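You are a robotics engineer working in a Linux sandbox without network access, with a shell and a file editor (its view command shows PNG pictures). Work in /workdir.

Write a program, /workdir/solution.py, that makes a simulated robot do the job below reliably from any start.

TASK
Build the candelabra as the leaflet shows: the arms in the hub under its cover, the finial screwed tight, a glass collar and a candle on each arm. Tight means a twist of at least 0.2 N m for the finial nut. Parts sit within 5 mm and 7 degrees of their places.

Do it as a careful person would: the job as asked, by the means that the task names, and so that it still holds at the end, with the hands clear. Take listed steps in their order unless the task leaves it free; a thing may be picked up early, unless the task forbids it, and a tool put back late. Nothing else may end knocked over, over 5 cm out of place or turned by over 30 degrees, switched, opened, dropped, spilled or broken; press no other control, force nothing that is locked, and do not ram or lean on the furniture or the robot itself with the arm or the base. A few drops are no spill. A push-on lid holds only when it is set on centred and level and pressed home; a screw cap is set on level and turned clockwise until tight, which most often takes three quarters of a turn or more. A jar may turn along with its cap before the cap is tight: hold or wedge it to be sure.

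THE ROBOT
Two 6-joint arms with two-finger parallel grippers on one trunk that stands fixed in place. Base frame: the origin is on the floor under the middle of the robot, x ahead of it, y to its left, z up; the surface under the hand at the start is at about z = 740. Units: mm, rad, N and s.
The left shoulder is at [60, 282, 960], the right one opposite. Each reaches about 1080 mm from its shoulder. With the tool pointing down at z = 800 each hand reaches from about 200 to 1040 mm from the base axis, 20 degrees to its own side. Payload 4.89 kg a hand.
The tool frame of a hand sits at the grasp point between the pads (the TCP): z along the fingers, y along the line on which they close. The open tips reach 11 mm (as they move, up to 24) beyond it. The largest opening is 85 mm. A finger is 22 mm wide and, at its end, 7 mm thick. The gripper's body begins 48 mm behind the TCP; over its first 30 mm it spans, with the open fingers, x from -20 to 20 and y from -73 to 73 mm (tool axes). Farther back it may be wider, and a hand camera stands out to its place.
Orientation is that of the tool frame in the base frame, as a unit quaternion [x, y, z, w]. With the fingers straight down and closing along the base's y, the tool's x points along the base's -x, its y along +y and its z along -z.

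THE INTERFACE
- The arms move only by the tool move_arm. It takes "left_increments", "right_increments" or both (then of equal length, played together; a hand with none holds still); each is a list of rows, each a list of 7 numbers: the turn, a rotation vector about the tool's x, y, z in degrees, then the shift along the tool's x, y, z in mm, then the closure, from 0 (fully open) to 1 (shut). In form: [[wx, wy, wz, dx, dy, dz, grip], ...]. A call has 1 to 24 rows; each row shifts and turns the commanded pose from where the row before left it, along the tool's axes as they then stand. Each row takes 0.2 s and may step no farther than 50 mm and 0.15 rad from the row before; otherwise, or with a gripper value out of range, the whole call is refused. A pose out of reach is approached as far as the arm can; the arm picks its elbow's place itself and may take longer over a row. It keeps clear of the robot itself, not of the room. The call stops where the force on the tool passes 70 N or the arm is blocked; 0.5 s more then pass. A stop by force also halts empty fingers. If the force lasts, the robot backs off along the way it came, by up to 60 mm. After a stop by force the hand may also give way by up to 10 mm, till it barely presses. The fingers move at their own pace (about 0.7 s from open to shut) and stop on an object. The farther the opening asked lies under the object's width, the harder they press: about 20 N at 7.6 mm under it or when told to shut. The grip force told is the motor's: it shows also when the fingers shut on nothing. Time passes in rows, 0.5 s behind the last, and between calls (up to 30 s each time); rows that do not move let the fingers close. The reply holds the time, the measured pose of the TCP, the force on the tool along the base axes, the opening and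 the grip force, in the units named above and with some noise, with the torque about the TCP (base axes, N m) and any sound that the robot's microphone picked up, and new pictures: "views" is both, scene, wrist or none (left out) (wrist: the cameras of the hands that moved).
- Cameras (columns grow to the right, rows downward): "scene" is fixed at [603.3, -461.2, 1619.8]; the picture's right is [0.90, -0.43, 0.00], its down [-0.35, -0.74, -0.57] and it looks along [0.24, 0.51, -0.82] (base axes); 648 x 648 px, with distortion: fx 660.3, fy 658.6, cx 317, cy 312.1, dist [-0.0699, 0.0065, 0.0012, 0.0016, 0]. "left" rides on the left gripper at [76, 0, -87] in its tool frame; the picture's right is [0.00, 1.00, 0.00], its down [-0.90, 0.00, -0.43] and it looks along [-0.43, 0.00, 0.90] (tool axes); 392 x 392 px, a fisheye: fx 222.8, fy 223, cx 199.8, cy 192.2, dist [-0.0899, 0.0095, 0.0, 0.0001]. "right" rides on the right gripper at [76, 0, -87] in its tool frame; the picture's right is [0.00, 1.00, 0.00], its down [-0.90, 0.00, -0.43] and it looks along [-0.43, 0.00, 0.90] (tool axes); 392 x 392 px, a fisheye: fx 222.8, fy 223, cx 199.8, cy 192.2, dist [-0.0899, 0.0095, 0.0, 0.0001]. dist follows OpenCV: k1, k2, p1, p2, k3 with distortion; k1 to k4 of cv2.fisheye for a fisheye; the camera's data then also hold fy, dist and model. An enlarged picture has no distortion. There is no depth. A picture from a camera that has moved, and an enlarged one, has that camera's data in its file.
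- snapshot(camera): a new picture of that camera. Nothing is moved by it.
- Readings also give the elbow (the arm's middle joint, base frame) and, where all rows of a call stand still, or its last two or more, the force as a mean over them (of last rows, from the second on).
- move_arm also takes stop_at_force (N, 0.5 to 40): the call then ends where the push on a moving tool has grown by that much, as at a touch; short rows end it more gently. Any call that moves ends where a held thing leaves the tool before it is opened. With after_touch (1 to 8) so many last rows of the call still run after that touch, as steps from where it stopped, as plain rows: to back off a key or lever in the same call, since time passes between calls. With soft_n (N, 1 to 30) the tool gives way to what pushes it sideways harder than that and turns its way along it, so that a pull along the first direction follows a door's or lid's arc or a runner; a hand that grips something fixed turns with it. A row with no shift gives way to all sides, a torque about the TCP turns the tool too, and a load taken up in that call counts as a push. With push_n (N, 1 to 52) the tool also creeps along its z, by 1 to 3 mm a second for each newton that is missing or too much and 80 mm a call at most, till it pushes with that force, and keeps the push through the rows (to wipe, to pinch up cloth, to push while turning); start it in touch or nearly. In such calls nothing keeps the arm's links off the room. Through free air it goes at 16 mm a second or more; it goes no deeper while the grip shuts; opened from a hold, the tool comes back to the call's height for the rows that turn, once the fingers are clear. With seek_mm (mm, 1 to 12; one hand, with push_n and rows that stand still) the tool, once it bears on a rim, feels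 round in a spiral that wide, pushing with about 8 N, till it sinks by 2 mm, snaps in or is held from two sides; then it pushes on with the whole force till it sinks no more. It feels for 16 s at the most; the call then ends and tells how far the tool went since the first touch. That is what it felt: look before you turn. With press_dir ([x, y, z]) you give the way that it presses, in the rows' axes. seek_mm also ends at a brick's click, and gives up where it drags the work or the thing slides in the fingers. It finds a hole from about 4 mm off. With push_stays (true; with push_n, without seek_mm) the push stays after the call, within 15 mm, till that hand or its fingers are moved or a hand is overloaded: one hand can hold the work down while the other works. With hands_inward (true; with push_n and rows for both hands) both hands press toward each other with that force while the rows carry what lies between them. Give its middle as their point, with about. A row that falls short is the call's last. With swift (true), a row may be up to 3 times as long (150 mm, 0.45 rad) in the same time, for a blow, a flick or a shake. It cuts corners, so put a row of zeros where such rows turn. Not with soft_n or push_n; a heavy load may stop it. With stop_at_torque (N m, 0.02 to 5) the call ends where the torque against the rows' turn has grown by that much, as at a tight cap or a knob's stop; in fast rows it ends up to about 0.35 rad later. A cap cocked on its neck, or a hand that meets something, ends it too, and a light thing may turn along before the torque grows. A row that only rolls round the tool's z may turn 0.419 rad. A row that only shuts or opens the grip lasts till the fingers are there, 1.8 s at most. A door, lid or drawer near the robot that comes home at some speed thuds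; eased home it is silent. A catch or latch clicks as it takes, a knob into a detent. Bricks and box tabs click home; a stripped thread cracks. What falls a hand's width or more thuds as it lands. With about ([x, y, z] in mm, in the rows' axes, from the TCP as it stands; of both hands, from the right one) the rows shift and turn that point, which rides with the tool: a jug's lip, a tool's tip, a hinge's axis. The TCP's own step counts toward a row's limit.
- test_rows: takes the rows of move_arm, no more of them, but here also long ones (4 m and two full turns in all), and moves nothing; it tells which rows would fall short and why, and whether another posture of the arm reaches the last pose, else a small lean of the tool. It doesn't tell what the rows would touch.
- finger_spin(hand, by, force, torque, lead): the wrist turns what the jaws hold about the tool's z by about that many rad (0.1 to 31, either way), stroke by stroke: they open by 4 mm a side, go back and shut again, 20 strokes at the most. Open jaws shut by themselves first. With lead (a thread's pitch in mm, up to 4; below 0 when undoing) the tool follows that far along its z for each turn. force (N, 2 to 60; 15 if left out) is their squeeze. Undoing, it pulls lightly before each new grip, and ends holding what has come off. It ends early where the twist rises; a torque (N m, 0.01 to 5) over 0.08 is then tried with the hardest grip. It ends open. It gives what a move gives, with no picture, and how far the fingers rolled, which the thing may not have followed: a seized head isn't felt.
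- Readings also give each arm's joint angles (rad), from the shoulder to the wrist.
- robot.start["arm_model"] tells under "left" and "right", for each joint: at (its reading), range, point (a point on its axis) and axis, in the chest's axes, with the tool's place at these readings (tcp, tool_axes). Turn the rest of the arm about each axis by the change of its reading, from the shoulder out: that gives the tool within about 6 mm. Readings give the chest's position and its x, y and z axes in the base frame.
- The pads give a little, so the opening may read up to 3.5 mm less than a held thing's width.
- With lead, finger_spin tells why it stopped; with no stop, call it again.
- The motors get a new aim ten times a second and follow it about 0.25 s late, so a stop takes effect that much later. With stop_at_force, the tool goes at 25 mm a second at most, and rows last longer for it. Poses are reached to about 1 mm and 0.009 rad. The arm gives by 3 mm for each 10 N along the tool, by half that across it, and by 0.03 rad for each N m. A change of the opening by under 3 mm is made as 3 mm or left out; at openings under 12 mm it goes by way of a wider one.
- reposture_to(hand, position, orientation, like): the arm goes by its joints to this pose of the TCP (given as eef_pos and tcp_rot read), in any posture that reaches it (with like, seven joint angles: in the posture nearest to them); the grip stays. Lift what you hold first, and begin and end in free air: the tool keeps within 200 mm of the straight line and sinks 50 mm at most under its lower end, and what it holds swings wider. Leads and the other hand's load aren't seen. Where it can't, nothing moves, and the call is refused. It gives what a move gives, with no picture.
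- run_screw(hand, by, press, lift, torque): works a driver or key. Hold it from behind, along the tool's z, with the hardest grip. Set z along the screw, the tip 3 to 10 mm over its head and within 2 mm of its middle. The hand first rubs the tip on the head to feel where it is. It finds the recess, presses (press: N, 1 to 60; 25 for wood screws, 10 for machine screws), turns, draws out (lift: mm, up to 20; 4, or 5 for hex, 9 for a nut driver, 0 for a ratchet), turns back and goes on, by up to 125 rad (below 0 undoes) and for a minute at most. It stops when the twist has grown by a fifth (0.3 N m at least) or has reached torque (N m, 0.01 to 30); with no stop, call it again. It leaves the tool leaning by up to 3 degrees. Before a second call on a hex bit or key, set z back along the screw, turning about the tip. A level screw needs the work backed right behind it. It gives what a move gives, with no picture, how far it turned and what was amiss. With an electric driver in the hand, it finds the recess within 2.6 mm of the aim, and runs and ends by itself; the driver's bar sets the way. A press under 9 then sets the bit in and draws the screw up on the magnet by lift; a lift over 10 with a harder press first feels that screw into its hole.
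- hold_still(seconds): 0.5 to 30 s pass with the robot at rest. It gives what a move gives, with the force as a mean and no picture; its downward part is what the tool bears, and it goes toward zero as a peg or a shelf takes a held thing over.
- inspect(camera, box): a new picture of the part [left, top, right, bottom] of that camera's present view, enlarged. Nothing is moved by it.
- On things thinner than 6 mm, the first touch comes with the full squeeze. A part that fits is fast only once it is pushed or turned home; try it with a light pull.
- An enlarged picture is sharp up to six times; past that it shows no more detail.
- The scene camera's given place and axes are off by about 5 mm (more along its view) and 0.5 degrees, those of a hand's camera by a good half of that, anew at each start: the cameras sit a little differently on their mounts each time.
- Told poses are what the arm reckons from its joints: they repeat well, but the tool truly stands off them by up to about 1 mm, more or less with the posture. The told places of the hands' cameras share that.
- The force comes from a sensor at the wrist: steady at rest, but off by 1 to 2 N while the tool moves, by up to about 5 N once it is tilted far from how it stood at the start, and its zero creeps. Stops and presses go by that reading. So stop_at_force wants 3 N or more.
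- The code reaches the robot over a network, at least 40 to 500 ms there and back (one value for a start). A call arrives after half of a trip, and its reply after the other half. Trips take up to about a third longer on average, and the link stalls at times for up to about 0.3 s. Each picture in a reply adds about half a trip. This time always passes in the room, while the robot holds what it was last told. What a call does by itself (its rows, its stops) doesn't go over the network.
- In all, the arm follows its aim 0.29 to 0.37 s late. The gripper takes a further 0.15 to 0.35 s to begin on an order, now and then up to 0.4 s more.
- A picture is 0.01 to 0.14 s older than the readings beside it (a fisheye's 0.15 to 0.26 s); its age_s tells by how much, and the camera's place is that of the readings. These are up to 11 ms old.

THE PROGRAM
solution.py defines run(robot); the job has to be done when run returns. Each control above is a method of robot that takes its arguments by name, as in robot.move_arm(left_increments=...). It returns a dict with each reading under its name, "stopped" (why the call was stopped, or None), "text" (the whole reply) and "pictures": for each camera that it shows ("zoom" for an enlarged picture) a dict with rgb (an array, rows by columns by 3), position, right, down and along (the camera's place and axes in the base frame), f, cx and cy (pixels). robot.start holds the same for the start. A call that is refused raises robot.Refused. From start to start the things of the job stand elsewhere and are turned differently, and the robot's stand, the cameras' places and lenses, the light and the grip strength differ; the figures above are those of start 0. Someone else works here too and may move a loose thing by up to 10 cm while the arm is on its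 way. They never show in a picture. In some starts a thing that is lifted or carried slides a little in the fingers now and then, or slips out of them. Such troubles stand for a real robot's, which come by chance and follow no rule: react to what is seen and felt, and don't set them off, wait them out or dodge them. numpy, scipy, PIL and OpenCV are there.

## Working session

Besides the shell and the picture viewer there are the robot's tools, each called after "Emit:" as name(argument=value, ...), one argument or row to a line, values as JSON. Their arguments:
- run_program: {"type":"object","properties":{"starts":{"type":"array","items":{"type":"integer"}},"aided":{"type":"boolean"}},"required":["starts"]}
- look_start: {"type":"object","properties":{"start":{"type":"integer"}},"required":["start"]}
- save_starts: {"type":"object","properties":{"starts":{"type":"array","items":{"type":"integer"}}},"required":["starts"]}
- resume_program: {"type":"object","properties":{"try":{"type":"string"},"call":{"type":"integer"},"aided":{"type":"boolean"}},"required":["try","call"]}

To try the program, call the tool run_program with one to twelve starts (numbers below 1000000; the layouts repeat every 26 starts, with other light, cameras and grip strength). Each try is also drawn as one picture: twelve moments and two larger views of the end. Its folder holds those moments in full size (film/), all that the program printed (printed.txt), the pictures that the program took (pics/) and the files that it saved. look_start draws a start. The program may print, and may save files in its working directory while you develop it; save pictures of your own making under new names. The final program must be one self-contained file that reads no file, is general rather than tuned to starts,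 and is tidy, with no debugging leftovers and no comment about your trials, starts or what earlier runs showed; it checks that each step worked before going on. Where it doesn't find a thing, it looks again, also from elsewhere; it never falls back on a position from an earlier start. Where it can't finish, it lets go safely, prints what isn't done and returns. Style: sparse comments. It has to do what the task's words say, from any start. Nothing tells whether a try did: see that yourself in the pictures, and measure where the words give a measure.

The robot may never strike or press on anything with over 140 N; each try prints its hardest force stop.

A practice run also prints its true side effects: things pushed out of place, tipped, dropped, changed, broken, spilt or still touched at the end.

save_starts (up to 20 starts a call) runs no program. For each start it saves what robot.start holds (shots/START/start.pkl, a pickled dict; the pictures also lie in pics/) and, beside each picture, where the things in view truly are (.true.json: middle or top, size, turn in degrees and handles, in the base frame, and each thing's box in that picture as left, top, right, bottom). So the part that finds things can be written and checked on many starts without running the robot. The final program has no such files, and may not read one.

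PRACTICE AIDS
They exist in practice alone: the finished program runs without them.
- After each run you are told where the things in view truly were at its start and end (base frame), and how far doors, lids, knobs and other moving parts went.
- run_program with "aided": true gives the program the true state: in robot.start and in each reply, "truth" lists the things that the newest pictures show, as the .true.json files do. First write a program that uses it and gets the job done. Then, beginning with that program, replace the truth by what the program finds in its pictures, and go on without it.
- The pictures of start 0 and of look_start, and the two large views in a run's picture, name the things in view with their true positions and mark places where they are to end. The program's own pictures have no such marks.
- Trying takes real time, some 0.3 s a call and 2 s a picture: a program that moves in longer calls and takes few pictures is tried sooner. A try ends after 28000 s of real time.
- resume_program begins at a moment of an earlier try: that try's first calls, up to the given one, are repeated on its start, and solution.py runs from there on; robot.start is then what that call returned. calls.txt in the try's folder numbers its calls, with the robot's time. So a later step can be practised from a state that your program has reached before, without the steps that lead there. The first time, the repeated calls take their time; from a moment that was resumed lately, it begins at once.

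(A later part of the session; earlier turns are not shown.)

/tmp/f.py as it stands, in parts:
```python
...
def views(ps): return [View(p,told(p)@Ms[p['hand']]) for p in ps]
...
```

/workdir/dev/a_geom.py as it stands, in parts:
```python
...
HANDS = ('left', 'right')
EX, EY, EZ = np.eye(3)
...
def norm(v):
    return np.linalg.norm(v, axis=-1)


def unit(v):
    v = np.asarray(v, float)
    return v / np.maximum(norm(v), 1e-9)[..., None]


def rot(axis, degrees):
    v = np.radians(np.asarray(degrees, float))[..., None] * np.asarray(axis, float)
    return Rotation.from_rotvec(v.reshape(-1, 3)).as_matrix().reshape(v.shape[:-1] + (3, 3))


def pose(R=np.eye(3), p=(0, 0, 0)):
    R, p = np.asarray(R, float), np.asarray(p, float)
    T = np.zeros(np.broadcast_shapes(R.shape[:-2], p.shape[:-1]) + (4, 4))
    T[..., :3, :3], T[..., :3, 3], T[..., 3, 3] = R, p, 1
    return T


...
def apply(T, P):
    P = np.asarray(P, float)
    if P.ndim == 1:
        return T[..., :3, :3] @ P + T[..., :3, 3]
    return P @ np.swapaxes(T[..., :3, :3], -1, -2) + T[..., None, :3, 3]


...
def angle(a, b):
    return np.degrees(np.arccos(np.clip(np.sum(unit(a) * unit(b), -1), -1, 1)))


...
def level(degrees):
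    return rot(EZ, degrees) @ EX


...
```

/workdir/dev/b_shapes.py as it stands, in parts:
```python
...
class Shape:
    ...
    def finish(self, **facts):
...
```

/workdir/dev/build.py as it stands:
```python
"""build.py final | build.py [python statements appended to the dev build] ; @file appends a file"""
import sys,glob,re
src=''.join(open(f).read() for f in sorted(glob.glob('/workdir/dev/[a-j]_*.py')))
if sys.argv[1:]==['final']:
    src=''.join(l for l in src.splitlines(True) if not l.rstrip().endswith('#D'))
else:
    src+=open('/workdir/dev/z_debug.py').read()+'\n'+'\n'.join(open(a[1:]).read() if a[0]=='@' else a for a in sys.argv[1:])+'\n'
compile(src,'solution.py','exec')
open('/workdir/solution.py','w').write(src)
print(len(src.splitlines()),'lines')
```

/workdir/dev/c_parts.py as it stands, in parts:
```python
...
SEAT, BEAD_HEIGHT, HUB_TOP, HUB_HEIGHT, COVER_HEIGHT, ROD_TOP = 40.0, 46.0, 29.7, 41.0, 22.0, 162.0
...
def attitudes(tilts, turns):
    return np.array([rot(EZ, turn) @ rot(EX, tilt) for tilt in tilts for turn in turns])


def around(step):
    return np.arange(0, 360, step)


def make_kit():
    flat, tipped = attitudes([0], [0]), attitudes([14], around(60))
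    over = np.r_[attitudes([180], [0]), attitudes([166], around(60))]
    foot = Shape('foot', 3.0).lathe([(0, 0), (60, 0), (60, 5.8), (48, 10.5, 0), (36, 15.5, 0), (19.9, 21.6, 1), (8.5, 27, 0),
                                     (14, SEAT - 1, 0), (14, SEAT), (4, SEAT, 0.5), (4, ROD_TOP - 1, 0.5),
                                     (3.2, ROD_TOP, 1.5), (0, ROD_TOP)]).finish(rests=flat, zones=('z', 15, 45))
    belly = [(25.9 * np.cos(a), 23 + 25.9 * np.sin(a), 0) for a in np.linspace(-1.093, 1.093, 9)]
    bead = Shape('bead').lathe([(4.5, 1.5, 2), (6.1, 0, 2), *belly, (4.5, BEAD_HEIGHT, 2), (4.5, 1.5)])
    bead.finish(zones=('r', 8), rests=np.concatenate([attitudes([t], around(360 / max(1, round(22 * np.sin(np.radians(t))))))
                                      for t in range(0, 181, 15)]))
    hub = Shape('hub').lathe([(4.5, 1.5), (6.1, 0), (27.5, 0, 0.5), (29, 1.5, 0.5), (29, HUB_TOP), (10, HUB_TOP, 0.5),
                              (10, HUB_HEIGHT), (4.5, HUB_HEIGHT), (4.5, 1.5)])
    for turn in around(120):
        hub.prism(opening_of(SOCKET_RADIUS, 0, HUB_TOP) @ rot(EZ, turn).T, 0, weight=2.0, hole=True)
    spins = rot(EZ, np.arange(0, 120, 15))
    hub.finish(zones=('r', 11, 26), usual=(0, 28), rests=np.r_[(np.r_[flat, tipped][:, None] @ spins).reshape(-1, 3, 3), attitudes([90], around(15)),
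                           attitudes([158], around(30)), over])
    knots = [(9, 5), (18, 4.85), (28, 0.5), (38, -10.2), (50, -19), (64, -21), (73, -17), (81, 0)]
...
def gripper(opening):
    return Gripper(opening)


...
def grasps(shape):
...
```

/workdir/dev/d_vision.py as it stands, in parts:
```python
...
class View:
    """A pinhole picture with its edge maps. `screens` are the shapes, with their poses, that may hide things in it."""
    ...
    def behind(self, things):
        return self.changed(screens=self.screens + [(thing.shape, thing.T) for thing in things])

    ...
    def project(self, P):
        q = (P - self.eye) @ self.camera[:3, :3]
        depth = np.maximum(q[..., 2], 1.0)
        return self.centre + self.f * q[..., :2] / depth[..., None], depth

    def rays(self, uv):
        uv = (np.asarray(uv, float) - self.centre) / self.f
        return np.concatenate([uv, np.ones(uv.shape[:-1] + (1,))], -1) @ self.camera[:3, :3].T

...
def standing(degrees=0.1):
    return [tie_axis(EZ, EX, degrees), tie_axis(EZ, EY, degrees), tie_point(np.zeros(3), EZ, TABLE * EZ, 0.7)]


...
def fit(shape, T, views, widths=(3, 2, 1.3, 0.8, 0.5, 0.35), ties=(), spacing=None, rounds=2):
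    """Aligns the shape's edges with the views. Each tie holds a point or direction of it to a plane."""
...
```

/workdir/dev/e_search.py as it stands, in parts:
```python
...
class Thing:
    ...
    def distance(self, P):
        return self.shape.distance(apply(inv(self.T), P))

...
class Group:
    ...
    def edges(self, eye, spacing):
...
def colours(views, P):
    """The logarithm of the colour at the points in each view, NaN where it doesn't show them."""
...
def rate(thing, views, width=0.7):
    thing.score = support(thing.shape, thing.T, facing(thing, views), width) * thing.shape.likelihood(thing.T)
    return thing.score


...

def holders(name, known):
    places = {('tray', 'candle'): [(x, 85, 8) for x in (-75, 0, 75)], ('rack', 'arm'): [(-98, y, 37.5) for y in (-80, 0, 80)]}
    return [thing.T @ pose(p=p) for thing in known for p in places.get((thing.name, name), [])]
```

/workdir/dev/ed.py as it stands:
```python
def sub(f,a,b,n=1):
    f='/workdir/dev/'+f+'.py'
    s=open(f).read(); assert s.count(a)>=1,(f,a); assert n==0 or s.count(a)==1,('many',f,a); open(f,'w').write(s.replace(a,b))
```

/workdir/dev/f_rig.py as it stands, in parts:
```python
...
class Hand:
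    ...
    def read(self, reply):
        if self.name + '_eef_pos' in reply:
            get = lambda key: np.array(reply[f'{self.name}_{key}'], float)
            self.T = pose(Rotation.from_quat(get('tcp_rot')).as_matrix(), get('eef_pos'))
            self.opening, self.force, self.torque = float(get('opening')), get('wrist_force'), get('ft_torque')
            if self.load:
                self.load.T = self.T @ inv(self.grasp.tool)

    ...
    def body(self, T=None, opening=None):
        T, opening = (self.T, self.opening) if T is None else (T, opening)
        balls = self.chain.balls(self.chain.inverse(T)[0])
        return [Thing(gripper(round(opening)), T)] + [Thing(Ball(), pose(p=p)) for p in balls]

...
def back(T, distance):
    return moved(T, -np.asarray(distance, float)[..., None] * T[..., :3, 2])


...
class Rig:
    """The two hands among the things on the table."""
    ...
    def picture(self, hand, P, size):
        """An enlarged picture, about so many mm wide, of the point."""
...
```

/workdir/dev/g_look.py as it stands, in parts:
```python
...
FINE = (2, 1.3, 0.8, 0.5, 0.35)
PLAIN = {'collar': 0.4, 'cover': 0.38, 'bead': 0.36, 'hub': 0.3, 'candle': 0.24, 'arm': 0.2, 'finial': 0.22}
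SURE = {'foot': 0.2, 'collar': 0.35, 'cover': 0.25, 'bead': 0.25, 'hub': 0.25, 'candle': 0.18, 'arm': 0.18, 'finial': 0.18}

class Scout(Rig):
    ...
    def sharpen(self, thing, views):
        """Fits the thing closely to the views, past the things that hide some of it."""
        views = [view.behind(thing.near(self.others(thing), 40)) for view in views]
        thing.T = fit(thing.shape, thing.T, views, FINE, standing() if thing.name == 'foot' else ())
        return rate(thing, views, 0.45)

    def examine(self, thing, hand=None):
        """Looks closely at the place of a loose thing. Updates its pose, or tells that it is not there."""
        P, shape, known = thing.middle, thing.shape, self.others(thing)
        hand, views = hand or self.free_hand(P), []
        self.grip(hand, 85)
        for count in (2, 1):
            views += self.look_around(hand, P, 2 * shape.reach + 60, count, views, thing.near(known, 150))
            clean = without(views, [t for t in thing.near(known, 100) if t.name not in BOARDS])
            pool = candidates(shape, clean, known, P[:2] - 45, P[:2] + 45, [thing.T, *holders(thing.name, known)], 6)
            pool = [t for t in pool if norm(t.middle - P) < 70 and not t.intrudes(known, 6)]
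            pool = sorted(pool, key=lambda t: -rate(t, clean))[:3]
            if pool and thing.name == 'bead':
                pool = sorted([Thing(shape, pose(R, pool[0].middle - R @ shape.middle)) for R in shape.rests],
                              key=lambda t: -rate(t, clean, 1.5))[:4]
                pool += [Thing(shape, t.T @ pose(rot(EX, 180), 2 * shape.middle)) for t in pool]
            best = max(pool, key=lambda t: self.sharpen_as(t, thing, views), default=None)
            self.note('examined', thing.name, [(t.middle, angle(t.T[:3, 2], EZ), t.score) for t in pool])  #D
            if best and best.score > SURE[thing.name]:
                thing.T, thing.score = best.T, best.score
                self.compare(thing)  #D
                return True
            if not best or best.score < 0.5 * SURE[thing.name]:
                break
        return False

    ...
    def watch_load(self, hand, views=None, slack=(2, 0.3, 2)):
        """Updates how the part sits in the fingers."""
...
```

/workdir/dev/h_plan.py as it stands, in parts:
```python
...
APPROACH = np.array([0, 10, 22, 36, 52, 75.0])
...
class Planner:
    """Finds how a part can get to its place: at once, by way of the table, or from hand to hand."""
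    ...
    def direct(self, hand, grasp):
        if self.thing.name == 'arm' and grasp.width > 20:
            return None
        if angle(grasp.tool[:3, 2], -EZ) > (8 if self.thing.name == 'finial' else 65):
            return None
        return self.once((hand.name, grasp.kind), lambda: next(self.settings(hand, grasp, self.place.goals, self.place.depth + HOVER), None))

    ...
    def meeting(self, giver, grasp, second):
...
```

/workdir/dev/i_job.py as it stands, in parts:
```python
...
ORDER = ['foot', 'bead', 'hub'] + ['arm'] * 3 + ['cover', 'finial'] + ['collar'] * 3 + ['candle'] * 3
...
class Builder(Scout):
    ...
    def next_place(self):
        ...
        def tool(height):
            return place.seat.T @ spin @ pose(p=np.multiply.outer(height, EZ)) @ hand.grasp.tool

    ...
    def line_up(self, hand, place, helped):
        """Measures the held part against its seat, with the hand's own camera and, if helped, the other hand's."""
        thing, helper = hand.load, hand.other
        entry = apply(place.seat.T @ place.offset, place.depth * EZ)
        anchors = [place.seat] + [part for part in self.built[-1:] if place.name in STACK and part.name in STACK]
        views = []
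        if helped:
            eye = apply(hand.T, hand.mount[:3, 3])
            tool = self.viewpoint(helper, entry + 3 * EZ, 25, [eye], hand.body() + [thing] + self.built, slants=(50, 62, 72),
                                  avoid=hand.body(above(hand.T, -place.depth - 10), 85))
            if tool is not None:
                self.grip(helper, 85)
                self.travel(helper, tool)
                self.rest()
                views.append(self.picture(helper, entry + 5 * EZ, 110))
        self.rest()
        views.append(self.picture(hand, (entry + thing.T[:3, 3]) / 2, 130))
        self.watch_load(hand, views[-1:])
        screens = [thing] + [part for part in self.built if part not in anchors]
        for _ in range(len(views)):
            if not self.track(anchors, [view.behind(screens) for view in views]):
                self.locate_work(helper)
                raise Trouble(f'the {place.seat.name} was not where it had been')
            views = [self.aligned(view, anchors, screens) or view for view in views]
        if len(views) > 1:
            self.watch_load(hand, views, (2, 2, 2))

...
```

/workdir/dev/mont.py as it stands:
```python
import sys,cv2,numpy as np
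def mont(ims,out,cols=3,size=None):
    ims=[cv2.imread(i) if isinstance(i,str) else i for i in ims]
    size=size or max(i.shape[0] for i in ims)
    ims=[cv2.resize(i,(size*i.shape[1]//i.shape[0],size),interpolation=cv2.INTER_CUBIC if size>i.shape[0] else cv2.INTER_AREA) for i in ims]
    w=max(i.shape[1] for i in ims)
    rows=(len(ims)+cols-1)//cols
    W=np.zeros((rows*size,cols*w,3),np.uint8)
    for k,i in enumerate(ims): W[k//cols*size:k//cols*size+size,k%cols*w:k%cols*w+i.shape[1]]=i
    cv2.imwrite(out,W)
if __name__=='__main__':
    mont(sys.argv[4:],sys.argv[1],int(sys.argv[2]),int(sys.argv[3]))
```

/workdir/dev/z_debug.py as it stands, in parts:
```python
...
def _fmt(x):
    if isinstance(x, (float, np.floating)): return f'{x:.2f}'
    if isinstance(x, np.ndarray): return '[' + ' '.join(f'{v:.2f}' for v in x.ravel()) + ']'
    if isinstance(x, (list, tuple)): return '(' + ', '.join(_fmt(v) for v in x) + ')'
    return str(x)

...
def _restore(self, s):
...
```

View /workdir/runs/011_start0/film.png

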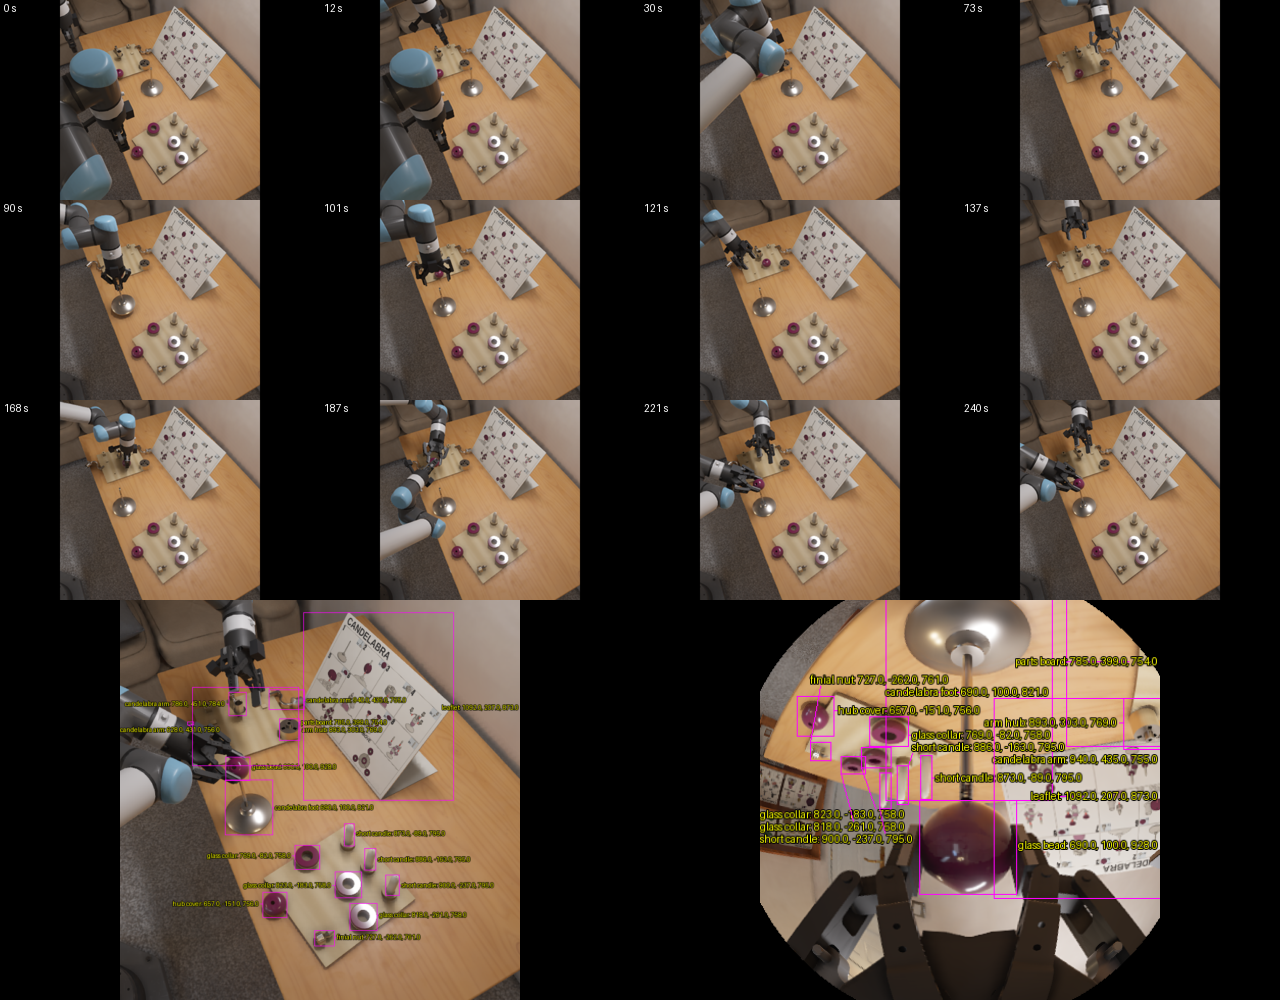

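```bash
cd /workdir; ls runs/011_start0/pics | grep png | tr '\n' ' '; cat > dev/env.py <<'E'
import sys,glob,pickle,time,json,os
sys.path.insert(0,'/workdir/dev')
for _f in sorted(glob.glob('/workdir/dev/[a-j]_*.py'))+['/workdir/dev/z_debug.py']: exec(compile(open(_f).read(),_f,'exec'))
from mont import mont
Rig.note=lambda self,*a: print(*[_fmt(x) for x in a])
class _R:
    class Refused(Exception): pass
def rundir(run): return run if isinstance(run,str) and '/' in run else glob.glob(f'/workdir/runs/{run}*')[0]
def records(run):
    out={}
    with open(rundir(run)+'/views.pkl','rb') as f:
        while True:
            try: r=pickle.load(f)
            except EOFError: return out
            r['dir']=rundir(run); out[r['state']['count']]=r
_first=None
def builder(state):
    global _first
    if _first is None:
        r=_R(); r.start=pickle.load(open('/workdir/shots/0/start.pkl','rb')); _first=Builder(r)
    b=copy.copy(_first); b.hands=[copy.copy(h) for h in b.hands]; b.hands[0].other,b.hands[1].other=b.hands[::-1]
    _restore(b,state); return b
def pic_of(r):
    fs=sorted(glob.glob(r['dir']+'/pics/*_zoom.png'))
    k=sorted(records(r['dir'])).index(r['state']['count'])
    return cv2.imread(fs[k])[...,::-1].copy()
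def view_of(r):
    b=builder(r['state']); h=b.hands[HANDS.index(r['hand'])]
    return View(dict(r,rgb=pic_of(r)),r['camera']).behind(h.body()[:1]+h.other.body())
def draw(view,items,scale=1,crop=None):
    im=cv2.resize(view.rgb[...,::-1],None,fx=scale,fy=scale,interpolation=cv2.INTER_CUBIC)
    U=[]
    for shape,T in items:
        P,N,w,o,_=view.edges(shape,T)
        uv=(view.project(P)[0]+.5)*scale-.5; U.append(uv)
        for u,oo in zip(uv,o): cv2.circle(im,(int(round(u[0])),int(round(u[1]))),1,(0,255,0) if oo else (255,255,0),-1)
    if crop and len(np.concatenate(U)):
        U=np.concatenate(U); c=(U.min(0)+U.max(0))/2; r=(U.max(0)-U.min(0)).max()/2*crop+5
        im=cv2.getRectSubPix(im,(int(2*r),int(2*r)),tuple(c))
    return im
def show(run,counts,out='/workdir/m1.png',cols=3,size=440,model=True,crop=None):
    R=records(run); ims=[]
    for c in counts:
        v=view_of(R[c]); b=builder(R[c]['state'])
        im=draw(v,[(t.shape,t.T) for t in b.things if t.name in ORDER and model]); cv2.putText(im,str(c),(5,25),0,.8,(0,0,255),2); ims.append(im)
    mont(ims,out,cols,size)
E
python3 - <<'E'
exec(open('/workdir/dev/env.py').read())
print(list(records('011')))
show('011',[67,70,93,96,100,106,111,112,123],model=False)
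E
```

```text
000_left.png 000_right.png 000_scene.png 003_zoom.png 004_zoom.png 006_zoom.png 007_zoom.png 010_zoom.png 011_zoom.png 015_zoom.png 016_zoom.png 021_zoom.png 022_zoom.png 023_zoom.png 024_zoom.png 027_zoom.png 028_zoom.png 032_zoom.png 033_zoom.png 037_zoom.png 038_zoom.png 043_zoom.png 046_zoom.png 051_zoom.png 059_zoom.png 063_zoom.png 073_zoom.png 076_zoom.png 080_zoom.png 084_zoom.png 089_zoom.png 093_zoom.png 097_zoom.png 100_zoom.png 104_zoom.png 107_zoom.png 111_zoom.png 114_zoom.png 119_zoom.png 126_zoom.png 132_zoom.png 133_zoom.png 143_zoom.png 146_zoom.png 154_zoom.png 156_zoom.png 162_zoom.png 164_zoom.png 171_zoom.png 173_zoom.png [3, 4, 5, 6, 9, 10, 13, 14, 18, 19, 20, 21, 24, 25, 28, 29, 32, 33, 37, 40, 44, 50, 53, 61, 64, 67, 70, 74, 78, 81, 84, 87, 90, 93, 96, 100, 106, 111, 112, 120, 123, 130, 132, 137, 139, 145, 147]
```

View /workdir/m1.png

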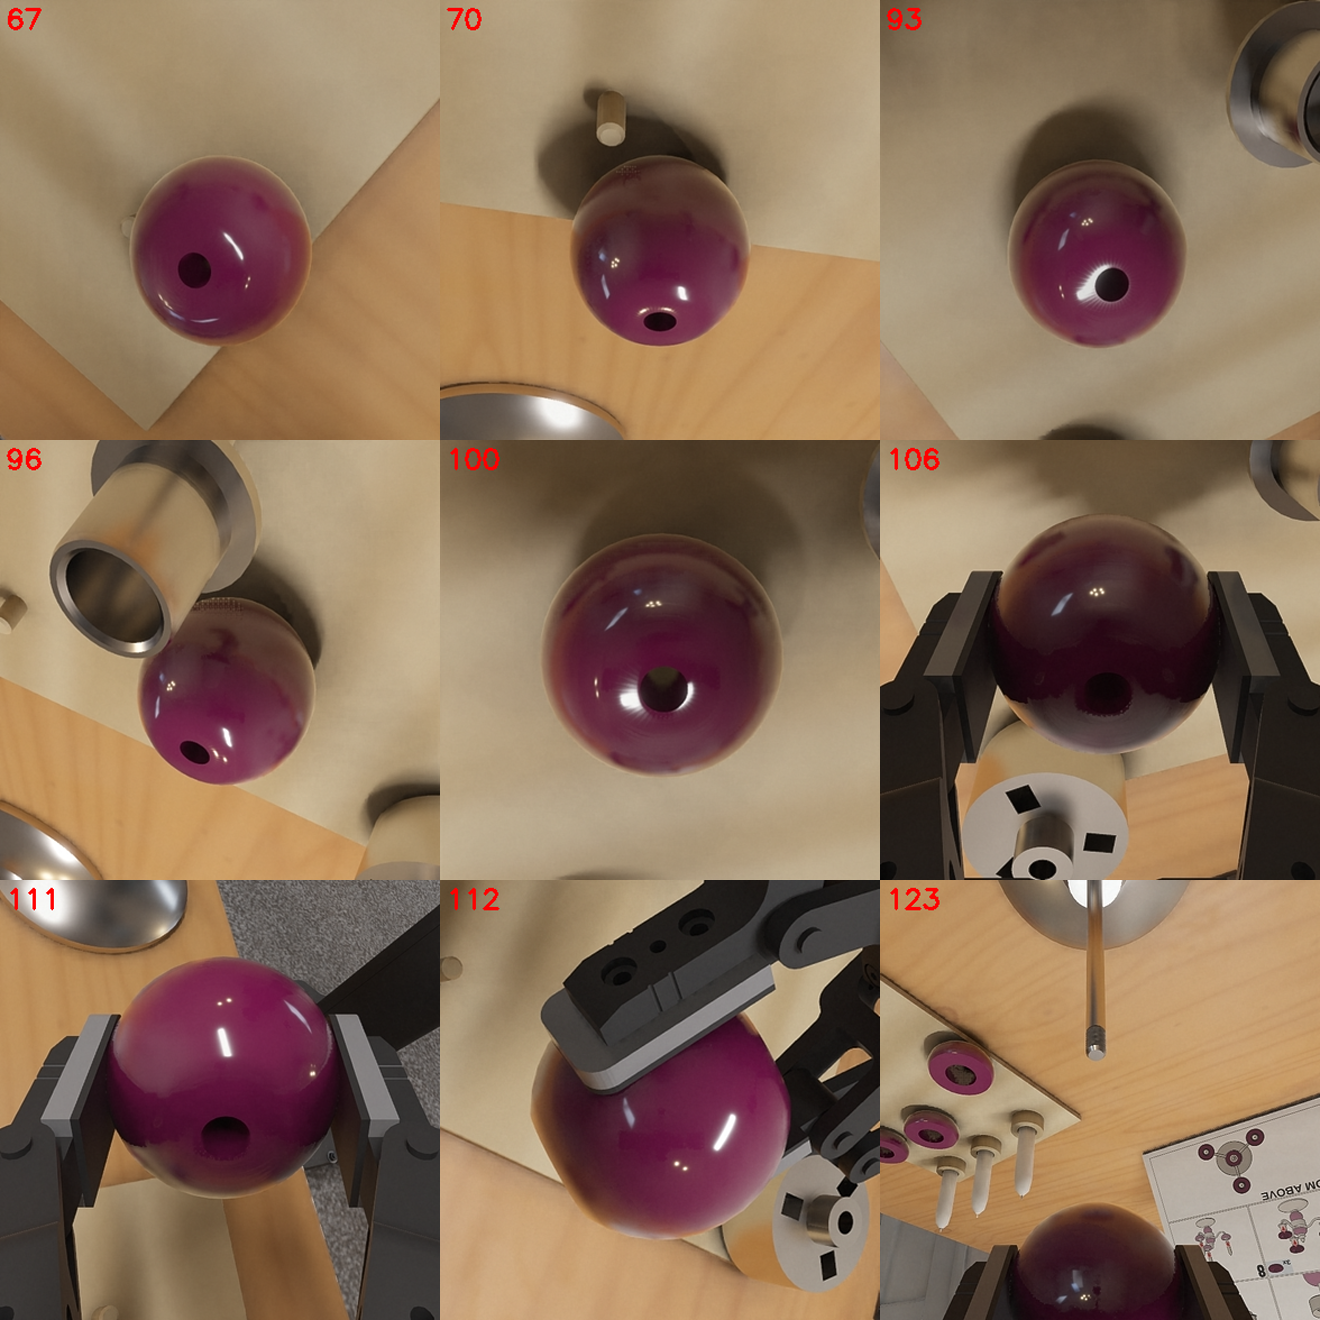

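```bash
cd /workdir; python3 - <<'E'
exec(open('dev/ed.py').read())
sub('e_search','''def holders(name, known):''','''def bores(bead, views):
    """Poses of the bead, either way up, with its bore at the darkest spots that the views show on it."""
    R, shape, found = attitudes_all(4), bead.shape, []
    rings = np.array([radius * level(around(45)) + BEAD_HEIGHT / 2 * EZ for radius in (1.5, 3.2, 7.5)]).reshape(-1, 3)
    for view in views:
        near = R[angle(R[:, :, 2], view.eye - bead.middle) < 62]
        red = colours([view], apply(pose(near, bead.middle), rings).reshape(-1, 3))[0, :, 0].reshape(-1, 3, 8)
        dark = np.nan_to_num(np.percentile(red[:, 2], 20, 1) - np.percentile(red[:, :2], 70, (1, 2)))
        for _ in range(2):
            best = near[dark.argmax()]
            found += [pose(flip, bead.middle - flip @ shape.middle) for flip in best @ rot(EX, [0, 180]) if dark.max() > 0.05]
            dark[angle(near[:, :, 2], best[:, 2]) < 20] = 0
    return [Thing(shape, T) for T in found]


def holders(name, known):''')
sub('c_parts','''def make_kit():''','''def attitudes_all(step):
    tilts = np.arange(0, 181, step)
    counts = np.maximum(np.round(360 / step * np.sin(np.radians(tilts))), 1)
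    return np.concatenate([rot(EZ, around(360 / count)) @ rot(EX, tilt) for tilt, count in zip(tilts, counts)])


def make_kit():''')
sub('c_parts','''    bead.finish(zones=('r', 8), rests=np.concatenate([attitudes([t], around(360 / max(1, round(22 * np.sin(np.radians(t))))))
                                      for t in range(0, 181, 15)]))''','''    bead.finish(zones=('r', 8), rests=attitudes_all(18))''')
sub('g_look','''                pool = sorted([Thing(shape, pose(R, pool[0].middle - R @ shape.middle)) for R in shape.rests],
                              key=lambda t: -rate(t, clean, 1.5))[:4]
                pool += [Thing(shape, t.T @ pose(rot(EX, 180), 2 * shape.middle)) for t in pool]
''','''                pool = bores(pool[0], [view.behind(thing.near(known, 40)) for view in views])
''')
sub('i_job','''        views.append(self.picture(hand, (entry + thing.T[:3, 3]) / 2, 130))
        self.watch_load(hand, views[-1:])
''','''        views.append(self.picture(hand, entry - 10 * EZ, 130))
        self.watch_load(hand, [self.picture(hand, thing.middle, 2 * thing.shape.reach + 25)])
''')
E
cat >> dev/env.py <<'E'
def replay_examine(run,counts,name):
    R=records(run); b=builder(R[counts[0]]['state']); V=[view_of(R[c]) for c in counts]; b.truth=R[counts[-1]]['truth']
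    P=V[0].eye+0; ray=unit(V[0].rays(V[0].size/2))
    thing=min([t for t in b.things if t.name==name],key=lambda t:norm(np.cross(t.middle-P,ray)))
    it=iter([V[:2],V[2:3],V[3:]]); b.look_around=lambda *a,**k: next(it); b.grip=lambda *a:None
    return b,thing,V,b.examine(thing)
E
python3 - <<'E'
exec(open('/workdir/dev/env.py').read())
for c in ([67,70],[93,96]):
    t=time.time(); b,th,V,ok=replay_examine('011',c,'bead'); print(ok,time.time()-t)
mont([draw(v,[(th.shape,th.T)],2,1.3) for v in V],'m1.png',2,600)
E
```

```text
examined bead (([735.50 296.98 771.14], 0.79, 0.60), ([735.50 296.79 770.59], 175.03, 0.39), ([735.51 296.98 771.14], 0.80, 0.60), ([735.56 296.69 770.40], 175.88, 0.38), ([735.46 296.82 770.84], 75.73, 0.23), ([735.53 296.86 770.88], 107.95, 0.29))
   truth bead at [735.51 296.98 771.14] err [-0.49 -0.02 0.14] tilt 0.80 0 yaw 0.00 -71.00
True 3.3362796306610107
examined bead (([800.81 354.36 771.07], 1.14, 0.65), ([800.84 354.33 770.84], 175.34, 0.39), ([800.82 354.34 770.84], 67.48, 0.24), ([800.80 354.37 770.92], 118.96, 0.15), ([800.81 354.37 771.06], 1.15, 0.64), ([800.80 354.34 770.90], 175.90, 0.37), ([800.78 354.52 771.08], 77.80, 0.29), ([800.82 354.40 771.02], 105.80, 0.28))
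   truth bead at [800.81 354.36 771.07] err [-0.19 0.36 0.07] tilt 1.14 0 yaw -120.01 -55.00
True 3.5742361545562744
```

View /workdir/m1.png

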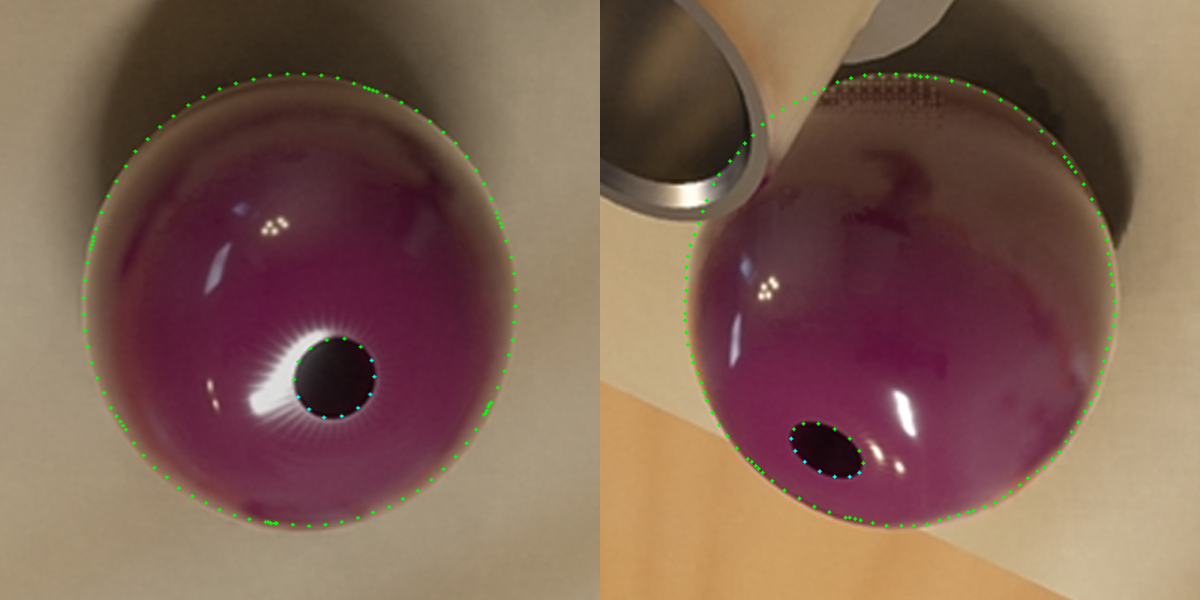

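```bash
cd /workdir; python3 - <<'E'
exec(open('dev/ed.py').read())
sub('g_look',"for count in (2, 1):","for count, enough in ((2, 1.3), (1, 0.9)):")
sub('g_look',"best.score > SURE[thing.name]:","best.score > enough * SURE[thing.name]:")
sub('g_look',"'bead': 0.25","'bead': 0.33")
sub('g_look',"""        thing.T = fit(thing.shape, thing.T, views, FINE, standing() if thing.name == 'foot' else ())
""","""        thing.T = fit(thing.shape, thing.T, views, FINE, standing() if thing.name == 'foot' else ())
        if angle(thing.T[:3, 2], EZ) < 3 and thing.name != 'arm':
            thing.T = fit(thing.shape, thing.T, views, FINE[2:], standing()[:2])
""")
E
python3 dev/build.py "MAX_TROUBLES=2" "RESUME='/workdir/runs/011_start0/state_64.pkl'"
```

```text
1895 lines
```

Emit:
resume_program(
  try="011_start0",
  call=64,
  aided=true,
)

```text
start 0: the program ran to its end; ended at 431 s after 188 calls; force stops 0; side effects: cand arm2 is still touched; picture: runs/012_start0/film.png
truly, at the start (base frame, mm): candelabra foot middle [866.0, 149.0, 821.0], turned -130.0 degrees; glass bead middle [736.0, 297.0, 771.0], turned -71.0 degrees; hub cover middle [657.0, -151.0, 756.0], turned 37.0 degrees; arm hub middle [893.0, 303.0, 769.0], turned -147.0 degrees; candelabra arm middle [628.0, 431.0, 756.0], turned 120.0 degrees; glass collar middle [769.0, -82.0, 758.0], turned 180.0 degrees; short candle middle [873.0, -89.0, 795.0], turned -80.0 degrees; candelabra arm middle [786.0, 451.0, 784.0], turned -91.0 degrees; glass collar middle [823.0, -183.0, 758.0], turned -94.0 degrees; short candle middle [886.0, -163.0, 795.0], turned -80.0 degrees; candelabra arm middle [940.0, 435.0, 755.0], turned -75.0 degrees; glass collar middle [818.0, -261.0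, 758.0], turned -80.0 degrees; short candle middle [900.0, -237.0, 795.0], turned -80.0 degrees; finial nut middle [727.0, -262.0, 761.0], turned 56.0 degrees; parts board middle [803.0, -178.0, 752.0], turned -80.0 degrees; parts board middle [785.0, 399.0, 754.0], turned -91.0 degrees
truly, at the end (base frame, mm): candelabra foot middle [690.0, 100.0, 821.0], turned -141.0 degrees; glass bead middle [690.0, 99.0, 803.0], turned -85.0 degrees; hub cover middle [657.0, -151.0, 756.0], turned 37.0 degrees; arm hub middle [690.0, 100.0, 847.0], turned -164.0 degrees; candelabra arm middle [736.0, 147.0, 860.0], turned 46.0 degrees; glass collar middle [769.0, -82.0, 758.0], turned 180.0 degrees; short candle middle [873.0, -89.0, 795.0], turned -80.0 degrees; candelabra arm middle [708.0, 36.0, 861.0], turned -74.0 degrees; glass collar middle [823.0, -183.0, 758.0], turned -94.0 degrees; short candle middle [886.0, -163.0, 795.0], turned -80.0 degrees; candelabra arm middle [940.0, 435.0, 790.0], turned -75.0 degrees; glass collar middle [818.0, -261.0, 758.0], turned -80.0 degrees; short candle middle [900.0, -237.0, 795.0], turned -80.0 degrees; finial nut middle [727.0, -262.0, 761.0], turned 56.0 degrees; parts board middle [785.0, 399.0, 754.0], turned -91.0 degrees; leaflet middle [1092.0, 207.0, 873.0], turned -86.0 degrees
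Trying again: the bead is not where it was
Trying again: the arm cannot be brought to its place in this grasp
Trying again: the arm cannot be brought to its place in this grasp
halted at 5 337s
```

```bash
cd /workdir/runs/012_start0; cut -c1-200 log.txt
```

```text
  70    54s examined bead (([735.42 297.26 771.05], 0.03, 0.61), ([735.33 297.20 770.58], 175.20, 0.40), ([735.43 297.26 771.06], 0.03, 0.61), ([735.36 297.11 770.47], 175.87, 0.38), ([735.29 297.30 7
  70    54s    truth bead at [735.42 297.26 771.05] err [-0.58 0.26 0.05] tilt 0.03 0 yaw 60.00 -71.00
  70    54s take bead left (51, 0.60, (7, 330)) 77 29.97 30.00
  74    59s recheck [-0.25 0.04 -0.03] 0.00
  74    59s TROUBLE the bead is not where it was
  74    59s CHECKPOINT trouble 1 t= 122.10
  81    65s examined bead ()
  90    74s found bead [802.19 354.19 770.00] 0.36
  96    84s examined bead (([800.94 354.43 771.24], 0.04, 0.61), ([800.84 354.49 770.89], 174.74, 0.34), ([800.86 354.51 770.96], 60.83, 0.21), ([800.81 354.54 771.06], 121.04, 0.22), ([800.96 354.43 
  96    84s    truth bead at [800.96 354.43 771.23] err [-0.04 0.43 0.23] tilt 0.04 0 yaw -120.02 -55.00
 102    96s examined bead (([801.07 354.18 770.64], 0.02, 0.57), ([800.85 354.23 769.93], 175.91, 0.37), ([800.89 354.22 770.07], 80.08, 0.26), ([800.84 354.25 769.93], 109.44, 0.22), ([801.07 354.20 
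 102    96s    truth bead at [801.07 354.18 770.64] err [0.07 0.18 -0.36] tilt 0.02 0 yaw 0.00 -55.00
 102    96s take bead left (51, 0.60, (7, 330)) 77 29.98 30.00
 106   101s recheck [0.46 -1.14 0.34] 0.64
 109   104s gripped bead 51.50 [-0.80 -0.60 -0.30]
 112   107s load bead 0.49 [0.69 0.47 -1.65] [0.54 0.15 -0.31]
 112   107s set on bead left [689.86 99.65 780.17] 69 30.30
 116   111s load bead 0.50 [0.23 0.16 -0.15] [-0.17 0.06 0.10]
 116   111s tracked foot [-0.34 0.72 0.08] [-0.00 0.00 0.00] 0.46
 116   111s aligned (foot) [-0.02 -0.01 0.02] 0.46
 117   112s CHECKPOINT hover 1 t= 192.70
 119   119s lowered 0.61 [-1.40 -0.80 0.00] [0.13 -0.17 0.07]
 123   122s confirm bead [0.48 -0.49 0.79] [-0.13 0.19 0.00] 0.52
 123   122s    truth bead at [689.53 100.36 803.25] err [-0.47 1.36 0.25] tilt 0.01 0 yaw -30.00 -85.00
 123   122s CHECKPOINT step 2 t= 206.60
 130   129s examined hub (([892.48 303.19 768.99], 0.02, 0.66), ([892.48 303.19 768.99], 0.02, 0.66), ([889.98 272.50 770.49], 4.23, 0.04))
 130   129s    truth hub at [892.48 303.19 768.99] err [-0.52 0.19 -0.01] tilt 0.02 0 yaw 63.19 -147.00
 130   129s take hub left (58, 0.00, (8, 0)) 84 0.02 0.00
 133   133s recheck [0.50 -0.12 0.64] 0.66
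 136   137s gripped hub 57.30 [0.10 0.30 0.20]
 139   140s load hub 0.58 [0.28 0.26 -0.42] [-0.00 0.24 0.22]
 139   140s set on hub left [689.52 100.37 826.25] 76 0.19
 143   144s load hub 0.62 [-0.01 0.03 0.01] [-0.00 -0.05 -0.01]
 143   144s tracked foot [0.59 -1.08 0.23] [0.00 -0.00 -0.00] 0.43
 143   145s aligned (foot, bead) [0.01 -0.01 0.01] 0.43
 144   146s CHECKPOINT hover 2 t= 238.70
 145   148s lowered 48.16 [0.10 -0.30 -2.00] [0.04 0.01 -0.03]
 146   152s lowered 1.15 [-1.40 0.40 -0.30] [0.09 -0.03 -0.01]
 150   155s confirm hub [0.48 0.36 1.01] [-0.13 -0.17 0.26] 0.55
 150   155s    truth hub at [690.12 99.29 846.98] err [0.12 0.29 -0.02] tilt 0.01 0 yaw 45.00 -165.00
 150   155s CHECKPOINT step 3 t= 250.90
 157   166s examined arm (([785.56 450.80 784.22], 0.59, 0.37), ([785.56 450.80 784.22], 0.59, 0.37), ([785.56 450.81 784.22], 0.58, 0.37))
 157   166s    truth arm at [785.56 450.80 784.22] err [-0.44 -0.20 0.22] tilt 0.59 0 yaw -91.11 -91.00
 157   167s take arm left (11.50, 0.00, 10) 37.50 0.59 0.00
 161   172s recheck [0.14 -1.18 0.20] 0.35
 164   174s gripped arm 12.00 [-0.60 0.00 0.40]
 167   177s load arm 0.30 [0.33 -0.16 -0.20] [-0.11 -0.49 -0.12]
 167   177s set on arm left [695.06 80.84 856.18] 29.50 0.56
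 171   182s load arm 0.38 [-0.09 -0.13 0.13] [0.10 -0.26 0.19]
 171   182s tracked hub [0.28 0.09 0.26] [-0.05 0.06 0.23] 0.57
 171   182s aligned (hub) [0.00 -0.00 0.01] 0.57
 178   193s load arm 0.31 [-0.52 0.03 0.23] [-0.48 0.93 -0.12]
 178   193s tracked hub [-0.23 0.15 -0.44] [0.11 -0.28 -0.12] 0.60
 178   193s aligned (hub) [-0.05 0.14 -0.09] 0.63
 178   193s aligned (hub) [0.15 -0.22 0.15] 0.55
 178   193s tracked hub [-0.04 0.02 0.06] [-0.01 0.03 0.18] 0.64
 178   193s aligned (hub) [-0.02 -0.01 -0.02] 0.63
 178   193s aligned (hub) [0.04 0.00 0.02] 0.55
 178   193s load arm 0.42 [0.96 0.07 0.03] [0.16 0.21 -0.17]
 179   194s CHECKPOINT hover 3 t= 301.60
 180   197s lowered 0.57 [0.00 -0.50 0.10] [0.09 0.01 0.00]
 184   200s confirm arm [0.38 0.79 -0.61] [3.18 1.07 0.07] 0.39
 184   200s    truth arm at [707.37 36.25 862.71] err [-0.63 0.25 3.71] tilt 0.19 3 yaw -74.71 -75.00
 185   203s CHECKPOINT step 4 t= 315.90
 192   210s examined arm (([627.40 431.04 755.30], 90.52, 0.33), ([627.41 431.04 755.30], 90.53, 0.33), ([635.87 401.97 772.91], 24.32, 0.07))
 192   210s    truth arm at [627.40 431.04 755.30] err [-0.60 0.04 -0.70] tilt 90.52 90 yaw 119.44 120.00
 192   210s take arm left (25, 0.50, 206) 51 4.49 90.00
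 196   214s recheck [0.89 0.39 0.48] 0.35
 199   217s gripped arm 25.60 [0.10 0.20 0.20]
 202   219s load arm 0.23 [0.47 -0.01 -1.16] [-0.52 -2.44 0.01]
 202   220s hand over left [862.60 20.81 875.15] (11.50, 0.00, 10)
 208   230s load arm 0.33 [0.42 -0.07 0.58] [0.60 2.91 0.18]
 208   230s load arm 0.45 [1.08 1.06 0.92] [0.11 -0.06 -0.25]
 211   234s gripped arm 12.00 [1.30 -1.00 1.30]
 216   240s load arm 0.33 [-0.15 -0.13 0.16] [0.33 0.01 -0.17]
 216   240s set on arm right [703.54 113.11 856.12] 29.50 0.33
 220   246s load arm 0.34 [0.04 -0.11 0.09] [-0.46 -0.28 -0.15]
 220   246s tracked hub [0.41 0.32 0.43] [1.27 0.05 0.09] 0.51
 220   246s aligned (hub) [0.01 0.01 0.02] 0.51
 228   254s load arm 0.28 [-0.48 -0.06 0.46] [-0.19 -0.30 -0.05]
 228   255s tracked hub [-0.16 0.18 0.13] [0.21 0.40 0.12] 0.53
 228   255s aligned (hub) [-0.00 0.00 -0.01] 0.55
 228   255s aligned (hub) [0.02 -0.00 0.02] 0.42
 228   255s tracked hub [-0.02 0.01 0.02] [0.02 0.04 -0.01] 0.53
 228   255s aligned (hub) [0.01 0.01 -0.01] 0.55
 228   255s aligned (hub) [0.01 -0.02 0.01] 0.42
 228   255s load arm 0.38 [0.76 -0.18 0.05] [-0.70 0.76 0.25]
 229   256s CHECKPOINT hover 4 t= 389.10
 230   260s lowered -0.34 [0.00 -0.80 1.00] [0.10 0.04 0.01]
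 234   263s confirm arm [-0.77 0.46 -1.13] [-2.89 2.56 0.67] 0.38
 234   263s    truth arm at [736.44 146.39 864.31] err [0.44 -0.61 4.31] tilt 1.59 3 yaw 45.47 46.00
 235   264s CHECKPOINT step 5 t= 401.40
 242   273s examined arm (([940.62 434.90 754.46], 101.02, 0.31), ([937.53 440.97 761.55], 106.36, 0.12), ([908.38 453.95 764.76], 88.98, 0.08))
 242   273s    truth arm at [940.62 434.90 754.46] err [0.62 -0.10 -0.54] tilt 101.02 101 yaw -75.09 -75.00
 242   273s take arm left (25, 1.10, 1033) 51 21.29 105.00
 246   277s recheck [0.12 0.34 0.11] 0.36
 249   280s gripped arm 25.30 [-0.40 -0.20 0.00]
 252   284s load arm 0.32 [0.47 0.30 -0.99] [-0.35 -0.06 0.47]
 252   311s TROUBLE the arm cannot be brought to its place in this grasp
 252   311s CHECKPOINT trouble 5 t= 431.00
 252   337s TROUBLE the arm cannot be brought to its place in this grasp
 252   337s CHECKPOINT trouble 5 t= 431.00
```

```bash
cd /workdir; cat > /tmp/t1.py <<'E'
exec(open('/workdir/dev/env.py').read())
s=pickle.load(open('runs/012_start0/state_252.pkl','rb')); b=builder(s)
h=b.hands[0]; place=b.next_place(); p=Planner(b,h.load,place,0.3)
G=grasps(h.load.shape); print(len(G), sum(g.width<20 for g in G))
t=time.time()
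for hand in b.hands:
    print(hand.name,[(g.kind, round(float(angle(g.tool[:3,2],-EZ))), int(np.sign(g.tool[0,0])), p.direct(hand,g)[1]) for g in G if p.direct(hand,g)])
print(time.time()-t)
nom=[g for g in G if g.kind==1033][0]
print(nom.tool, h.grasp.tool)
for grasp in (nom,h.grasp):
  for second in G:
    if p.direct(b.hands[1],second):
        held, holds = Thing(gripper(round(grasp.width + 12)), grasp.tool), Thing(gripper(round(second.width)), second.tool)
        coming, going = gripper(round(second.width + 16)), back(grasp.tool, APPROACH[::2])
        t=time.time(); m=p.meeting(h,grasp,second)
        print(second.kind,(held.distance(apply(second.tool, coming.skin)) - 3 * coming.room).min(), held.distance(apply(back(second.tool, APPROACH[1::2]), coming.skin)).min(), holds.distance(apply(going, held.shape.skin)).min(), m is not None, round(time.time()-t,2))
E
python3 /tmp/t1.py
```

```text
716 44
left [(7, 16, 1, 29.5), (9, 8, 1, 29.5), (11, 0, 1, 29.5), (27, 24, 1, 29.5), (29, 16, 1, 29.5), (31, 8, 1, 29.5), (33, 0, 1, 29.5), (35, 8, 1, 29.5), (37, 16, 1, 29.5)]
right [(7, 16, 1, 29.5), (9, 8, 1, 29.5), (10, 0, -1, 29.5), (11, 0, 1, 29.5), (12, 8, -1, 29.5), (14, 16, -1, 29.5), (27, 24, 1, 29.5), (28, 16, -1, 29.5), (29, 16, 1, 29.5), (30, 8, -1, 29.5), (31, 8, 1, 29.5), (32, 0, -1, 29.5), (33, 0, 1, 29.5), (34, 8, -1, 29.5), (35, 8, 1, 29.5), (36, 16, -1, 29.5), (37, 16, 1, 29.5), (38, 24, -1, 29.5)]
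0.41049838066101074
[[  0.07  -0.97   0.25  75.15]
 [  0.25   0.26   0.93 -18.09]
 [ -0.97   0.     0.26  21.98]
 [  0.     0.     0.     1.  ]] [[  0.08  -0.96   0.25  74.85]
 [  0.26   0.27   0.93 -17.17]
 [ -0.96  -0.01   0.27  23.44]
 [  0.     0.     0.     1.  ]]
7 -1.1135874114394113 -1.2776344429706725 4.34056768259702 True 0.14
9 0.23440755243342792 0.06865783592419028 4.9452130667452705 True 0.12
10 2.9638929416237563 2.876777473901526 5.424661756401639 True 0.05
11 2.9638929416237563 2.876777473901526 5.424661756401639 True 0.04
12 0.2344075524334297 0.06865783592419561 4.945213066745268 True 0.05
14 -1.113587411439413 -1.2776344429706743 4.340567682597018 True 0.12
27 -2.5216077474445804 -2.185592006450335 3.7701616592389278 True 0.12
28 4.315227761811539 7.242226502696619 7.099158539478646 True 0.07
29 -1.3934341691186614 -1.1796982852887279 4.340567682597018 True 0.12
30 3.872548080659506 5.2972700582978565 6.041977871995384 True 0.08
31 -0.001127295071745138 0.1252175901132322 4.9452130667452705 True 0.11
32 2.8571520278993265 2.8881290818017455 5.424661756401639 True 0.04
33 2.8571520278993265 2.8881290818017455 5.424661756401639 True 0.04
34 -0.001127295071745138 0.1252175901132322 4.945213066745268 True 0.04
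35 3.8725480806594987 5.2972700582978565 6.041977871995386 True 0.09
36 -1.3934341691186614 -1.1796982852887279 4.340567682597015 True 0.12
37 4.3152277618115376 7.242226502696619 7.099158539478648 True 0.08
38 -2.5216077474445804 -2.185592006450335 3.770161659238927 True 0.07
7 -2.2878596426916413 -2.0672197866397877 3.0378817076696163 True 0.12
9 -0.7528173902421766 -0.619258563622898 3.838336028586732 True 0.11
10 2.0271659554655344 2.338603777379086 4.488018714211481 True 0.04
11 2.0271659554655344 2.3386037773790935 4.488018714211483 True 0.05
12 -0.7528173902421837 -0.619258563622898 3.8383360285867294 True 0.12
14 -2.2878596426916484 -2.0672197866397948 3.037881707669614 True 0.12
27 -3.7855243838299506 -3.191993282251728 2.3195202807535247 True 0.11
28 3.7322613024452167 6.398393506066126 6.077891421239508 True 0.07
29 -2.0119722055626124 -2.180782715186867 3.037881707669614 True 0.12
30 2.873194666842501 4.768174839191872 5.050694972789915 True 0.09
31 -0.43433095753466056 -0.3007721309153819 3.838336028586732 True 0.12
32 2.174043663998802 2.4392546733280103 4.488018714211481 True 0.04
33 2.174043663998802 2.4392546733280174 4.488018714211483 True 0.04
34 -0.43433095753466056 -0.3007721309153819 3.8383360285867294 True 0.05
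35 2.873194666842508 4.768174839191872 5.050694972789918 True 0.09
36 -2.0119722055626124 -2.180782715186867 3.0378817076696114 True 0.12
37 3.7322613024452167 6.398393506066132 6.077891421239512 True 0.08
38 -3.7855243838299564 -3.191993282251728 2.3195202807535233 True 0.07
```

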